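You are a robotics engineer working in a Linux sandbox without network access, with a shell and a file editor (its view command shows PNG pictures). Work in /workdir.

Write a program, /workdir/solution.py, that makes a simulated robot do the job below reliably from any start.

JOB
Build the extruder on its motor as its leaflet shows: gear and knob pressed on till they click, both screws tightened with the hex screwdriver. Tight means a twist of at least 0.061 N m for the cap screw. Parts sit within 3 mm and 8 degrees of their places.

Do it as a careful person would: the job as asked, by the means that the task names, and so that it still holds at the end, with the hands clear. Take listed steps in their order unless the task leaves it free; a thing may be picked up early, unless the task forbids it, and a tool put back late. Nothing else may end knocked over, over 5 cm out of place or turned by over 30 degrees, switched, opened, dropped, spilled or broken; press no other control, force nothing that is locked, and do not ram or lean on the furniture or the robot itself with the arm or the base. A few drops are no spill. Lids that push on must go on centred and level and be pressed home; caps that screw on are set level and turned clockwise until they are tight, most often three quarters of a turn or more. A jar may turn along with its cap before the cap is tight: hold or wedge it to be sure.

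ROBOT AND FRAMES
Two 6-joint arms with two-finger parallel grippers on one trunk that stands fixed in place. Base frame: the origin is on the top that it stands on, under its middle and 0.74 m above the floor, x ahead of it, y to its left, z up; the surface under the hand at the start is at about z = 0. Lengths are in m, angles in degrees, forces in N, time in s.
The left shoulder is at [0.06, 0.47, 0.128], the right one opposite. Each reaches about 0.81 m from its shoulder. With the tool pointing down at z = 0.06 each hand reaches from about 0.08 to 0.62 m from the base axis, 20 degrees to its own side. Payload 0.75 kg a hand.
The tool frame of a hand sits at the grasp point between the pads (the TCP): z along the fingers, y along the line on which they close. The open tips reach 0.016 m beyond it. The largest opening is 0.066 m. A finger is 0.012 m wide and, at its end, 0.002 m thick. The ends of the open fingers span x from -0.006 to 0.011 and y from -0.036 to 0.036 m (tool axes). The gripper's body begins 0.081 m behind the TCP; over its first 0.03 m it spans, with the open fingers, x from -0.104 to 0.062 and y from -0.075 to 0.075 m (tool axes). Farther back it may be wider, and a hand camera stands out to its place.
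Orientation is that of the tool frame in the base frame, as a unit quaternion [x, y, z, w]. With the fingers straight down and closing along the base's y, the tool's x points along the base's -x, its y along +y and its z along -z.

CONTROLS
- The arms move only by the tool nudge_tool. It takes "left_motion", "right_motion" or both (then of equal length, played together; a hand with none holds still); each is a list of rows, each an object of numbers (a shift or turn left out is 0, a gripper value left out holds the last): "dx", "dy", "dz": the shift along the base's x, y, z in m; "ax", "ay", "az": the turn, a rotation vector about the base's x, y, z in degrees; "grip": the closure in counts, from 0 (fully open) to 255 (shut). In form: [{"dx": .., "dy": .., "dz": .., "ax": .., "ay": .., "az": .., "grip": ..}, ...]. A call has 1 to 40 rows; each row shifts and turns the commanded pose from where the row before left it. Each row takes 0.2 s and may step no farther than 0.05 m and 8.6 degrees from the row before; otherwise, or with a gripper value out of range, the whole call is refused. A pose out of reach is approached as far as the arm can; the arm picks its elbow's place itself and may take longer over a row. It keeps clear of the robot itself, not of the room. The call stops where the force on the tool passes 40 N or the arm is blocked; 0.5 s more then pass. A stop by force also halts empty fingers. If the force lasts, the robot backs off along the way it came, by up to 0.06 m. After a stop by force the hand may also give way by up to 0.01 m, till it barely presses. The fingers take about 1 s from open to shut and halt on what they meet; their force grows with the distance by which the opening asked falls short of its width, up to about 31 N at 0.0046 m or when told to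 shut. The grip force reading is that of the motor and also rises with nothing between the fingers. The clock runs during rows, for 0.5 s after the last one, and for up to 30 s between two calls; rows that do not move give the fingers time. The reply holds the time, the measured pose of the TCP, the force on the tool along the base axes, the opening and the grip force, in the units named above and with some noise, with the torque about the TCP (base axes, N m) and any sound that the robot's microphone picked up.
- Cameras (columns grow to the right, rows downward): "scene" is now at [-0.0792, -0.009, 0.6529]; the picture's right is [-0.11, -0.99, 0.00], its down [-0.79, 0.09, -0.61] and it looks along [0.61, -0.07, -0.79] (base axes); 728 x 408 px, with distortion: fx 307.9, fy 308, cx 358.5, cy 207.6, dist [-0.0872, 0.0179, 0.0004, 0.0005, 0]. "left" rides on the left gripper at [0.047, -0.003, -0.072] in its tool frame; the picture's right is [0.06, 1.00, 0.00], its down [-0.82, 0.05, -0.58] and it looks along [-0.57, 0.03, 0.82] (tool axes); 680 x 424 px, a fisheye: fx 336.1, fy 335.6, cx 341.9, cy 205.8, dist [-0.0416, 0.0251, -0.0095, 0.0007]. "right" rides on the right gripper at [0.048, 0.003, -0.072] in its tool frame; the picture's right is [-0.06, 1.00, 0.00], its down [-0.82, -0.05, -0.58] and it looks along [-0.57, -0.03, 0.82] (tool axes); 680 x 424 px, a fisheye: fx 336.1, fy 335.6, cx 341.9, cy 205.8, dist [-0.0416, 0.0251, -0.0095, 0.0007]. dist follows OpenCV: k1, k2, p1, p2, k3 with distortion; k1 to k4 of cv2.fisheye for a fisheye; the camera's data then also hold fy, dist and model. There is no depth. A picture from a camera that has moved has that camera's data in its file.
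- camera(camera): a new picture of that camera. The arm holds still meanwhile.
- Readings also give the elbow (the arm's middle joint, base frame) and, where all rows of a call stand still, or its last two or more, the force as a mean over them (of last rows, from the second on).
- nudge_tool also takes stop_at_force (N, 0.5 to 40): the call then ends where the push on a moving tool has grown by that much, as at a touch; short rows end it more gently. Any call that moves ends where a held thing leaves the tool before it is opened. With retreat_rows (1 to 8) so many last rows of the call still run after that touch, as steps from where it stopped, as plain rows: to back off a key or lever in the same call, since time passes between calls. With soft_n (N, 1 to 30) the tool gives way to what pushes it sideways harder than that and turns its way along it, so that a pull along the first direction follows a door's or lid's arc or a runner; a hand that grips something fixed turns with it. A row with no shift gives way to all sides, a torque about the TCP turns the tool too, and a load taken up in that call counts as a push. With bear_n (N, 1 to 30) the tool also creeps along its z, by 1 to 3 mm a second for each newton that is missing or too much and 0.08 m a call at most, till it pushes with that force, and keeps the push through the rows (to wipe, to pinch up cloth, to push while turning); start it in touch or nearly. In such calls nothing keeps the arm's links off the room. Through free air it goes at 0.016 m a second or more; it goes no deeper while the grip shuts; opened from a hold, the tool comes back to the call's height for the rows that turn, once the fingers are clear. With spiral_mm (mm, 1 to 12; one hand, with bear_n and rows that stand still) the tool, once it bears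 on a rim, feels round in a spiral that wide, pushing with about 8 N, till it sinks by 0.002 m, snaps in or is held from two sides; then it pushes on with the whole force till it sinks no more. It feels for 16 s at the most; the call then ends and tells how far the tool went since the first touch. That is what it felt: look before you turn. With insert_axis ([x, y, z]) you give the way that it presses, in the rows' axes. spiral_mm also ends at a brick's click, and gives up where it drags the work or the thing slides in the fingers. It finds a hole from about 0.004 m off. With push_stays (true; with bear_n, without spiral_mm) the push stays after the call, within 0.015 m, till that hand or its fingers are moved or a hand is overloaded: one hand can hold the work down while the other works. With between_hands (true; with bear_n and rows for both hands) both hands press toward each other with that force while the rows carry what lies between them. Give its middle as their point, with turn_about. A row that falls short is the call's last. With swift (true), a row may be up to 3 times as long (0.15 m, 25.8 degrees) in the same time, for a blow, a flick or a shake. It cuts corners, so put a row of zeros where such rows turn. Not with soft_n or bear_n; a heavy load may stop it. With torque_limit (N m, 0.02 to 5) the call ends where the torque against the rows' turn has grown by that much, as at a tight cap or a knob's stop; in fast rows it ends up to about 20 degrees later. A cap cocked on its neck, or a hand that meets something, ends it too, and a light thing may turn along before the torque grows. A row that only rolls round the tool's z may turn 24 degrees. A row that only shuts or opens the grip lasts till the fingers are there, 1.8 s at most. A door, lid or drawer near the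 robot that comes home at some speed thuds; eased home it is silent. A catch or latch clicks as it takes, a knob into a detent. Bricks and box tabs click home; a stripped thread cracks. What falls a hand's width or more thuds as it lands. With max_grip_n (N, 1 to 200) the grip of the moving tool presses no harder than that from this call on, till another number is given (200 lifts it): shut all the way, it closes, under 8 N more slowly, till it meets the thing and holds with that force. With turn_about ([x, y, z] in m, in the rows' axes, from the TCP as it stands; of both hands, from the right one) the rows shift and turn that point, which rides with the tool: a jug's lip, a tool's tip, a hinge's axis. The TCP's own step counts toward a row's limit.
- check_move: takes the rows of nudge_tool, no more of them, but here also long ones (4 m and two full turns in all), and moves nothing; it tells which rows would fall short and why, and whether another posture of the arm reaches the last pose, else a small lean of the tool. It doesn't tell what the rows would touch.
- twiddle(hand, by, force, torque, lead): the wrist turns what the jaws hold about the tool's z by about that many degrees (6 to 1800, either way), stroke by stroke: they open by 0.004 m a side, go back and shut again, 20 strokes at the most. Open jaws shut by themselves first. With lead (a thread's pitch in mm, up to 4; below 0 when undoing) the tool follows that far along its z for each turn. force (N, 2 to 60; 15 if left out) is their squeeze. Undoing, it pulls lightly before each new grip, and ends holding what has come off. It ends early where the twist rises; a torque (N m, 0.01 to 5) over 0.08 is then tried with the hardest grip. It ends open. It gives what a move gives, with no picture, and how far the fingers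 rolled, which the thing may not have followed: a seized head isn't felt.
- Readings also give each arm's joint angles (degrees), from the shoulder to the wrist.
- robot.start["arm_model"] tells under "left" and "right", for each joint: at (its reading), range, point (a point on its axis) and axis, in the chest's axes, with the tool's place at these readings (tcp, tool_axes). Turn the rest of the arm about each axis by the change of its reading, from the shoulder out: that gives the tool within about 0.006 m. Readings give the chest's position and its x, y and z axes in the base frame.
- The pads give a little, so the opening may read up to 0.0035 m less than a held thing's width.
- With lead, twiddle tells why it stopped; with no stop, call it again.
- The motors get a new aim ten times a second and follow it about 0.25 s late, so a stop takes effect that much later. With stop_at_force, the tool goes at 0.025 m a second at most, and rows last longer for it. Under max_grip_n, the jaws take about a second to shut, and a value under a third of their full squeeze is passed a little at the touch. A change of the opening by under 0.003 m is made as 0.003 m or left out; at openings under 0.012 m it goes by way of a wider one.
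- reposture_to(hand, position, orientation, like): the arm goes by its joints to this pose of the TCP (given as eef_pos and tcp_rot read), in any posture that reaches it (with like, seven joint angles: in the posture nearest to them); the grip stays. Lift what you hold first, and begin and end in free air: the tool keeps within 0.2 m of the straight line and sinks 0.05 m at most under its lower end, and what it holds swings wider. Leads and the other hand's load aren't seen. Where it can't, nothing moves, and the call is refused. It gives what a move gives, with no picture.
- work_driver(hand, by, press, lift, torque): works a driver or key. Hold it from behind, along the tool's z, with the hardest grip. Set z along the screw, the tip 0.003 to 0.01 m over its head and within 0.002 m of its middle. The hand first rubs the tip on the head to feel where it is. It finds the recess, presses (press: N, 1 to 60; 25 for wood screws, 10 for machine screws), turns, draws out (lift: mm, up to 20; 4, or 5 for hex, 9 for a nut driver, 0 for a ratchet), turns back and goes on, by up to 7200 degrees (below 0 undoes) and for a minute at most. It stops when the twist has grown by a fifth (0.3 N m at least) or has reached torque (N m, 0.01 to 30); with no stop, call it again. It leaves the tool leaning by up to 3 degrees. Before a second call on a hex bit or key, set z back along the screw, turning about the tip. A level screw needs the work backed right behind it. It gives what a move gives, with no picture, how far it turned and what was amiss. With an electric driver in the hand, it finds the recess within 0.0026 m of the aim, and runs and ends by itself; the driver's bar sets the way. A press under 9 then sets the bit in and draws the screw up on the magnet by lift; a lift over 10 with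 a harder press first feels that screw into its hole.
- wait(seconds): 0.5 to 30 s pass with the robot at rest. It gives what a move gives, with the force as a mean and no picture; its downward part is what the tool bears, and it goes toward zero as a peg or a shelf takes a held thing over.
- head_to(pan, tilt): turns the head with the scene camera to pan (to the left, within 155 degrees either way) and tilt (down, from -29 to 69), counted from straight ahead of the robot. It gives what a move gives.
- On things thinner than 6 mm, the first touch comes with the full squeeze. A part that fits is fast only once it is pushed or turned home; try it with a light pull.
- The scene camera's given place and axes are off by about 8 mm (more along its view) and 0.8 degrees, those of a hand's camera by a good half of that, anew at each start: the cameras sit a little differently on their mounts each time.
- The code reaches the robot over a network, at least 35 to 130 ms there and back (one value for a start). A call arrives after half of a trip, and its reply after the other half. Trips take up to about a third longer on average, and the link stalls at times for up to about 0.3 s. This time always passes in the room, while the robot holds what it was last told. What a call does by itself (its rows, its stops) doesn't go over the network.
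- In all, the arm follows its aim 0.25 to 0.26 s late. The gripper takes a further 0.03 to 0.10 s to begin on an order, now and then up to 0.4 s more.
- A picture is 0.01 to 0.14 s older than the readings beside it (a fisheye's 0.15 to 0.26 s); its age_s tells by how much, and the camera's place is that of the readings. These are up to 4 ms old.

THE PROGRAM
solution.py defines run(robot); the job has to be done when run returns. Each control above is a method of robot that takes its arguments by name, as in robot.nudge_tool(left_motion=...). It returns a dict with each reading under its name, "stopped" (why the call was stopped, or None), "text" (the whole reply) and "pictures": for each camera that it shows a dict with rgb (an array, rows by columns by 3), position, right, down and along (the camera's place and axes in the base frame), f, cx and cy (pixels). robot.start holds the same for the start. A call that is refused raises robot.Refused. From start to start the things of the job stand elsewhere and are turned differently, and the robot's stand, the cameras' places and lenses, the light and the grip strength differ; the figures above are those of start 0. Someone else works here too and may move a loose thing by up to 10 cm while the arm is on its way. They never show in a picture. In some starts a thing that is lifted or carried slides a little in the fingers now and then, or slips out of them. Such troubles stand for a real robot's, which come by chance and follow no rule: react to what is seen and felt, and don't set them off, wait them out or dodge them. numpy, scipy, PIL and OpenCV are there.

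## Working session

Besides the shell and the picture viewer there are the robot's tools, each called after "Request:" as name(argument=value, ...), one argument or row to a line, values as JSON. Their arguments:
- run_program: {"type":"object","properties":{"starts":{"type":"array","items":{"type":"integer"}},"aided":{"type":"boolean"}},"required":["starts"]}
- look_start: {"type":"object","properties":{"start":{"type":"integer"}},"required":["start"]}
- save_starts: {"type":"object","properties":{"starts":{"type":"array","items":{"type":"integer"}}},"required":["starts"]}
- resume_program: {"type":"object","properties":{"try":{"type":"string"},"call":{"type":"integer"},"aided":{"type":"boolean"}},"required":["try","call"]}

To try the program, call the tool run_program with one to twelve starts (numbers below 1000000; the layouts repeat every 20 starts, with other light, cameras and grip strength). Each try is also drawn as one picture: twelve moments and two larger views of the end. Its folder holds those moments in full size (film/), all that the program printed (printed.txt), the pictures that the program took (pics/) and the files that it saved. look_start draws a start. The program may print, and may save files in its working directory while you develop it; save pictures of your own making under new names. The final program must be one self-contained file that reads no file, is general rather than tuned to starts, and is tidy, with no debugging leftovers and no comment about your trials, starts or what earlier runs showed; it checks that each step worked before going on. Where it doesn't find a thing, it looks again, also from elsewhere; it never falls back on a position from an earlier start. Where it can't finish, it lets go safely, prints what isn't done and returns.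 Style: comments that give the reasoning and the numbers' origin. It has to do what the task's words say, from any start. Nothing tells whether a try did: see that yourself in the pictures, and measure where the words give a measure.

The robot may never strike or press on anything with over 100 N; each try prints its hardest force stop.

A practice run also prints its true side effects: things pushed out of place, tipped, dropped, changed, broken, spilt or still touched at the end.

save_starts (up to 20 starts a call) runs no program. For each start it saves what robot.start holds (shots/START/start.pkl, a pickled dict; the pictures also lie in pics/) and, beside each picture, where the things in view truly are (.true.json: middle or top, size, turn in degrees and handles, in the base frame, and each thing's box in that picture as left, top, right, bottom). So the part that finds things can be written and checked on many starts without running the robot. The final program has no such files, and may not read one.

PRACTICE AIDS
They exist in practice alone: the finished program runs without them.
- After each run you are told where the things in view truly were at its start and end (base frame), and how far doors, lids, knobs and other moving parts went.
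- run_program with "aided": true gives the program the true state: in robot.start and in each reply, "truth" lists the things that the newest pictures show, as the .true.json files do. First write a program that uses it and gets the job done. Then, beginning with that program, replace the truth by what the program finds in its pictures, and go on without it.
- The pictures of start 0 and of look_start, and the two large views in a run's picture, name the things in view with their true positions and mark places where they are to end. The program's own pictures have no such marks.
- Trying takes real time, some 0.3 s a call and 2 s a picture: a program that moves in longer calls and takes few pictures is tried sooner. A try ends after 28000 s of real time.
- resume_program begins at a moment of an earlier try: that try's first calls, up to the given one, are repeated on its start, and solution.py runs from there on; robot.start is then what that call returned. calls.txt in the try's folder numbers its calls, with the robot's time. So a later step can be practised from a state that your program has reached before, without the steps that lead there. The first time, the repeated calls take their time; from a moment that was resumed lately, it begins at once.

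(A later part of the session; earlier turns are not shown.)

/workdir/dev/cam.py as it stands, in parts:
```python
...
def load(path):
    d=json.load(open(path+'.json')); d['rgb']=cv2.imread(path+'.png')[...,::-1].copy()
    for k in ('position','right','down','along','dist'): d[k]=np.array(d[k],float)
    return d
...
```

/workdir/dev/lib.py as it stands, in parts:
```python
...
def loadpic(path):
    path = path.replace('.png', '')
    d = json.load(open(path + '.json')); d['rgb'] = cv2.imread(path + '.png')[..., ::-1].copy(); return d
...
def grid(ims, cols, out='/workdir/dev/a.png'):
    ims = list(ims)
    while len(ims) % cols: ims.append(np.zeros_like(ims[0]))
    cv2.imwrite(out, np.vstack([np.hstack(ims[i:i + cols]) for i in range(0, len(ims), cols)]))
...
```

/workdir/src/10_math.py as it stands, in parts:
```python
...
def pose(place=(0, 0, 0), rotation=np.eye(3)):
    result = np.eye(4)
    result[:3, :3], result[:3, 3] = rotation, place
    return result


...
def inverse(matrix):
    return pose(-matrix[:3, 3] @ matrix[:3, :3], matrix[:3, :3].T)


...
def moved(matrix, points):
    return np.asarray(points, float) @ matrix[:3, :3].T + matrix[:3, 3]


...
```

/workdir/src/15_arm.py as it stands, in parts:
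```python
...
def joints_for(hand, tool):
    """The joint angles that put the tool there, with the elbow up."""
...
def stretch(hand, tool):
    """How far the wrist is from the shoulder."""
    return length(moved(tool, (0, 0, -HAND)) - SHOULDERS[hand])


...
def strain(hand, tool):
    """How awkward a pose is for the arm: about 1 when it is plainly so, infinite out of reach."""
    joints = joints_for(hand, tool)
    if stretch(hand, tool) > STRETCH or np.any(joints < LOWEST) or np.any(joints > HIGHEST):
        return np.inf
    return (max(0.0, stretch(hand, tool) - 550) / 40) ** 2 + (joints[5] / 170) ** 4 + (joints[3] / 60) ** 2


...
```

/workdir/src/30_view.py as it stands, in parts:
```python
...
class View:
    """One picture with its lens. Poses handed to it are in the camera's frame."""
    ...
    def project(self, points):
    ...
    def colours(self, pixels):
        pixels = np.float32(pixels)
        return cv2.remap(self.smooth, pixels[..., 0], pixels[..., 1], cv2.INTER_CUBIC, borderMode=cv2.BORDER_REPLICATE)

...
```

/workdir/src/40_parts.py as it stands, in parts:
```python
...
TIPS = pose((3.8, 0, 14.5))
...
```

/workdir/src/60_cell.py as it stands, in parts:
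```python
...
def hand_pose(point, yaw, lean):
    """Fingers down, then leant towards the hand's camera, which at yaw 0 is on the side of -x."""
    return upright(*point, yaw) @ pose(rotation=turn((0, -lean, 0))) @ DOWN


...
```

View /workdir/dev/a.png

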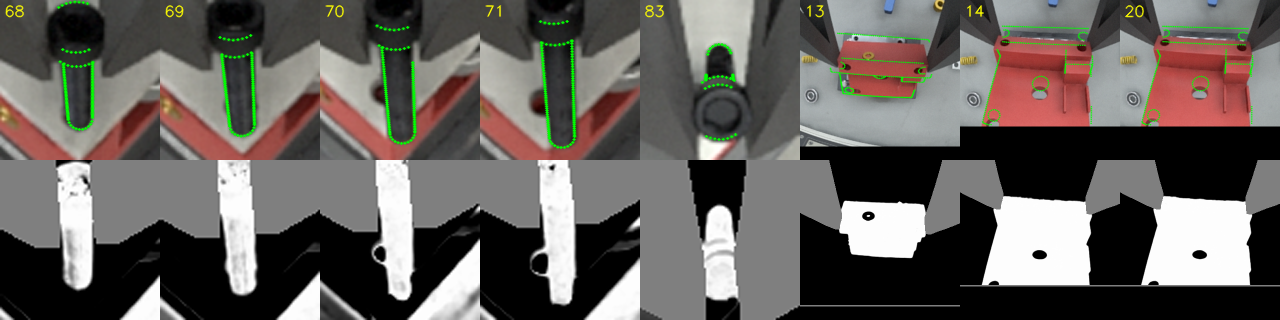

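```bash
cd /workdir/dev; cat > t1.py <<'E'
from lib import *
st=pickle.load(open('../shots/0/start.pkl','rb'))
print([j['range'] for j in st['arm_model']['right']['joints']] if 'joints' in st['arm_model']['right'] else st['arm_model']['right'].keys())
for d in ((393,-181),(343,-231),(200,0),(260,-60)):
  for lean in (-75,-65,75):
    out=[]
    for yaw in range(30,390,60):
        for z in (88,150):
            tips=hand_pose((*d,z),yaw,lean)@pose((0,0,8)); j=joints_for('right',tips@inverse(TIPS)); s=strain('right',tips@inverse(TIPS))
            if s<np.inf or (abs(j[3])<85 and -98<j[4]<121 and stretch('right',tips@inverse(TIPS))<594 and j[2]<170): out.append(f'{yaw}/{z}: {s:.1f} {j.round().astype(int).tolist()}')
    print(d,lean,out)
ims=[]
for s in (2,3,11,15):
    v=View(loadpic(f'../shots/{s}/pics/000_scene.png'))
    X,Y=np.meshgrid(np.arange(720,0,-3.),np.arange(600,-600,-3.),indexing='ij')
    ims.append(v.colours(v.project(moved(inverse(v.told),np.stack([X,Y,0*X],-1)))).clip(0,255).astype(np.uint8)[...,::-1])
grid(ims,2)
E
python3 t1.py
```

```text
dict_keys(['at', 'range', 'point', 'axis', 'slides', 'tcp', 'tool_axes'])
(393, -181) -75 ['150/88: 1.5 [68, 32, 103, -74, 85, -44]', '150/150: 1.5 [68, 24, 102, -73, 87, -53]', '210/88: inf [50, 12, 143, 25, -52, 169]', '210/150: 1.1 [50, -1, 141, 32, -38, 159]', '330/88: 0.9 [20, 51, 65, 56, 116, 50]', '330/150: 1.0 [20, 46, 63, 59, 120, 58]']
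(393, -181) -65 ['150/88: 1.3 [66, 27, 103, -67, 78, -50]', '150/150: 1.2 [66, 21, 100, -65, 82, -59]', '210/88: 1.1 [49, 6, 140, 32, -34, 161]', '210/150: 1.2 [49, -5, 136, 50, -23, 141]', '270/88: 2.0 [17, 18, 121, 84, 61, 47]', '270/150: 1.7 [17, 9, 118, 78, 62, 60]', '330/88: 0.7 [21, 46, 67, 49, 110, 50]', '330/150: 0.8 [21, 42, 64, 52, 116, 57]']
(393, -181) 75 ['30/88: 0.2 [50, 10, 143, 25, -50, -12]', '30/150: 0.3 [50, -2, 140, 33, -37, -22]', '150/88: 1.2 [21, 50, 65, 56, 116, -129]', '150/150: 1.3 [21, 45, 63, 60, 120, -122]', '330/88: 1.9 [67, 31, 103, -74, 85, 135]', '330/150: 1.8 [67, 23, 102, -74, 87, 126]']
(343, -231) -75 ['150/88: 1.4 [72, 24, 119, -71, 85, -36]', '150/150: 1.4 [72, 15, 118, -71, 89, -46]', '210/88: inf [52, 4, 157, 25, -58, 172]', '210/150: 1.1 [52, -13, 155, 34, -40, 159]', '330/88: 0.7 [17, 40, 87, 49, 112, 39]', '330/150: 0.8 [17, 33, 86, 52, 117, 46]']
(343, -231) -65 ['90/88: 0.3 [56, 42, 75, -35, 118, -34]', '150/88: 1.2 [70, 18, 119, -66, 78, -43]', '150/150: 1.1 [70, 10, 116, -64, 83, -53]', '210/88: 1.1 [50, -4, 154, 31, -38, 163]', '210/150: 1.2 [50, -18, 150, 52, -23, 139]', '270/88: 1.9 [10, 10, 134, 82, 64, 40]', '270/150: 1.6 [10, 0, 131, 76, 67, 55]', '330/88: 0.5 [18, 35, 89, 44, 105, 40]', '330/150: 0.6 [18, 29, 86, 46, 112, 46]']
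(343, -231) 75 ['30/88: 0.2 [51, 2, 157, 25, -56, -9]', '30/150: 0.3 [51, -15, 154, 35, -38, -23]', '150/88: 1.2 [17, 39, 88, 50, 112, -141]', '150/150: 1.2 [17, 32, 86, 53, 117, -134]', '330/88: 1.9 [72, 23, 119, -72, 85, 143]', '330/150: 1.8 [72, 14, 117, -71, 89, 133]']
(200, 0) -75 ['150/88: 1.4 [93, 58, 50, -63, 115, -61]', '150/150: 1.6 [93, 53, 48, -66, 118, -68]', '210/88: 2.2 [95, 26, 116, 80, -63, 141]', '270/88: 1.2 [63, 18, 131, -36, -48, -162]', '270/150: 1.2 [63, 7, 129, -45, -39, -150]', '330/88: 1.4 [50, 41, 85, 72, 89, 53]', '330/150: 1.5 [50, 35, 83, 72, 92, 60]']
(200, 0) -65 ['150/88: 1.0 [92, 54, 53, -55, 110, -60]', '150/150: 1.3 [92, 50, 48, -58, 115, -67]', '210/150: 1.9 [94, 14, 111, -82, 55, -64]', '270/88: 1.2 [64, 13, 128, -47, -33, -150]', '270/150: 1.5 [64, 4, 125, -66, -26, -129]', '330/88: 1.2 [51, 37, 85, 64, 84, 57]', '330/150: 1.1 [51, 31, 82, 64, 88, 65]']
(200, 0) 75 ['30/88: 1.8 [95, 25, 115, 80, -63, -41]', '90/88: 0.4 [63, 17, 131, -37, -47, 20]', '90/150: 0.6 [63, 7, 128, -46, -38, 32]', '150/88: 1.7 [50, 40, 85, 72, 89, -126]', '150/150: 1.7 [50, 34, 83, 72, 92, -119]', '330/88: 1.6 [93, 57, 51, -63, 115, 119]', '330/150: 1.8 [93, 53, 48, -67, 118, 111]']
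(260, -60) -75 ['150/88: 1.1 [87, 45, 76, -62, 104, -51]', '150/150: 1.2 [87, 39, 75, -64, 107, -58]', '210/88: 1.9 [85, 19, 130, 67, -59, 150]', '210/150: 2.0 [85, 8, 128, 75, -55, 136]', '270/88: 1.5 [46, 16, 134, -54, -55, -156]', '270/150: 1.6 [46, 5, 132, -63, -48, -142]', '330/88: 1.2 [40, 41, 85, 66, 97, 50]', '330/150: 1.3 [40, 35, 83, 67, 100, 57]']
(260, -60) -65 ['150/88: 0.9 [86, 41, 78, -56, 98, -53]', '150/150: 0.9 [86, 36, 74, -57, 103, -60]', '210/88: 2.1 [83, 14, 127, 78, -48, 137]', '270/88: 1.7 [48, 11, 132, -65, -42, -143]', '270/150: 2.1 [48, 2, 128, -80, -38, -124]', '330/88: 1.0 [41, 37, 86, 59, 91, 53]', '330/150: 1.0 [41, 31, 82, 59, 96, 61]']
(260, -60) 75 ['30/88: 1.3 [85, 18, 129, 68, -59, -32]', '30/150: 1.6 [85, 7, 127, 75, -55, -46]', '90/88: 0.8 [47, 15, 134, -55, -54, 26]', '90/150: 1.1 [47, 4, 132, -64, -48, 40]', '150/88: 1.5 [40, 40, 85, 66, 97, -129]', '150/150: 1.5 [40, 34, 83, 67, 100, -122]', '330/88: 1.4 [87, 44, 77, -63, 104, 128]', '330/150: 1.4 [87, 39, 75, -65, 107, 121]']
```

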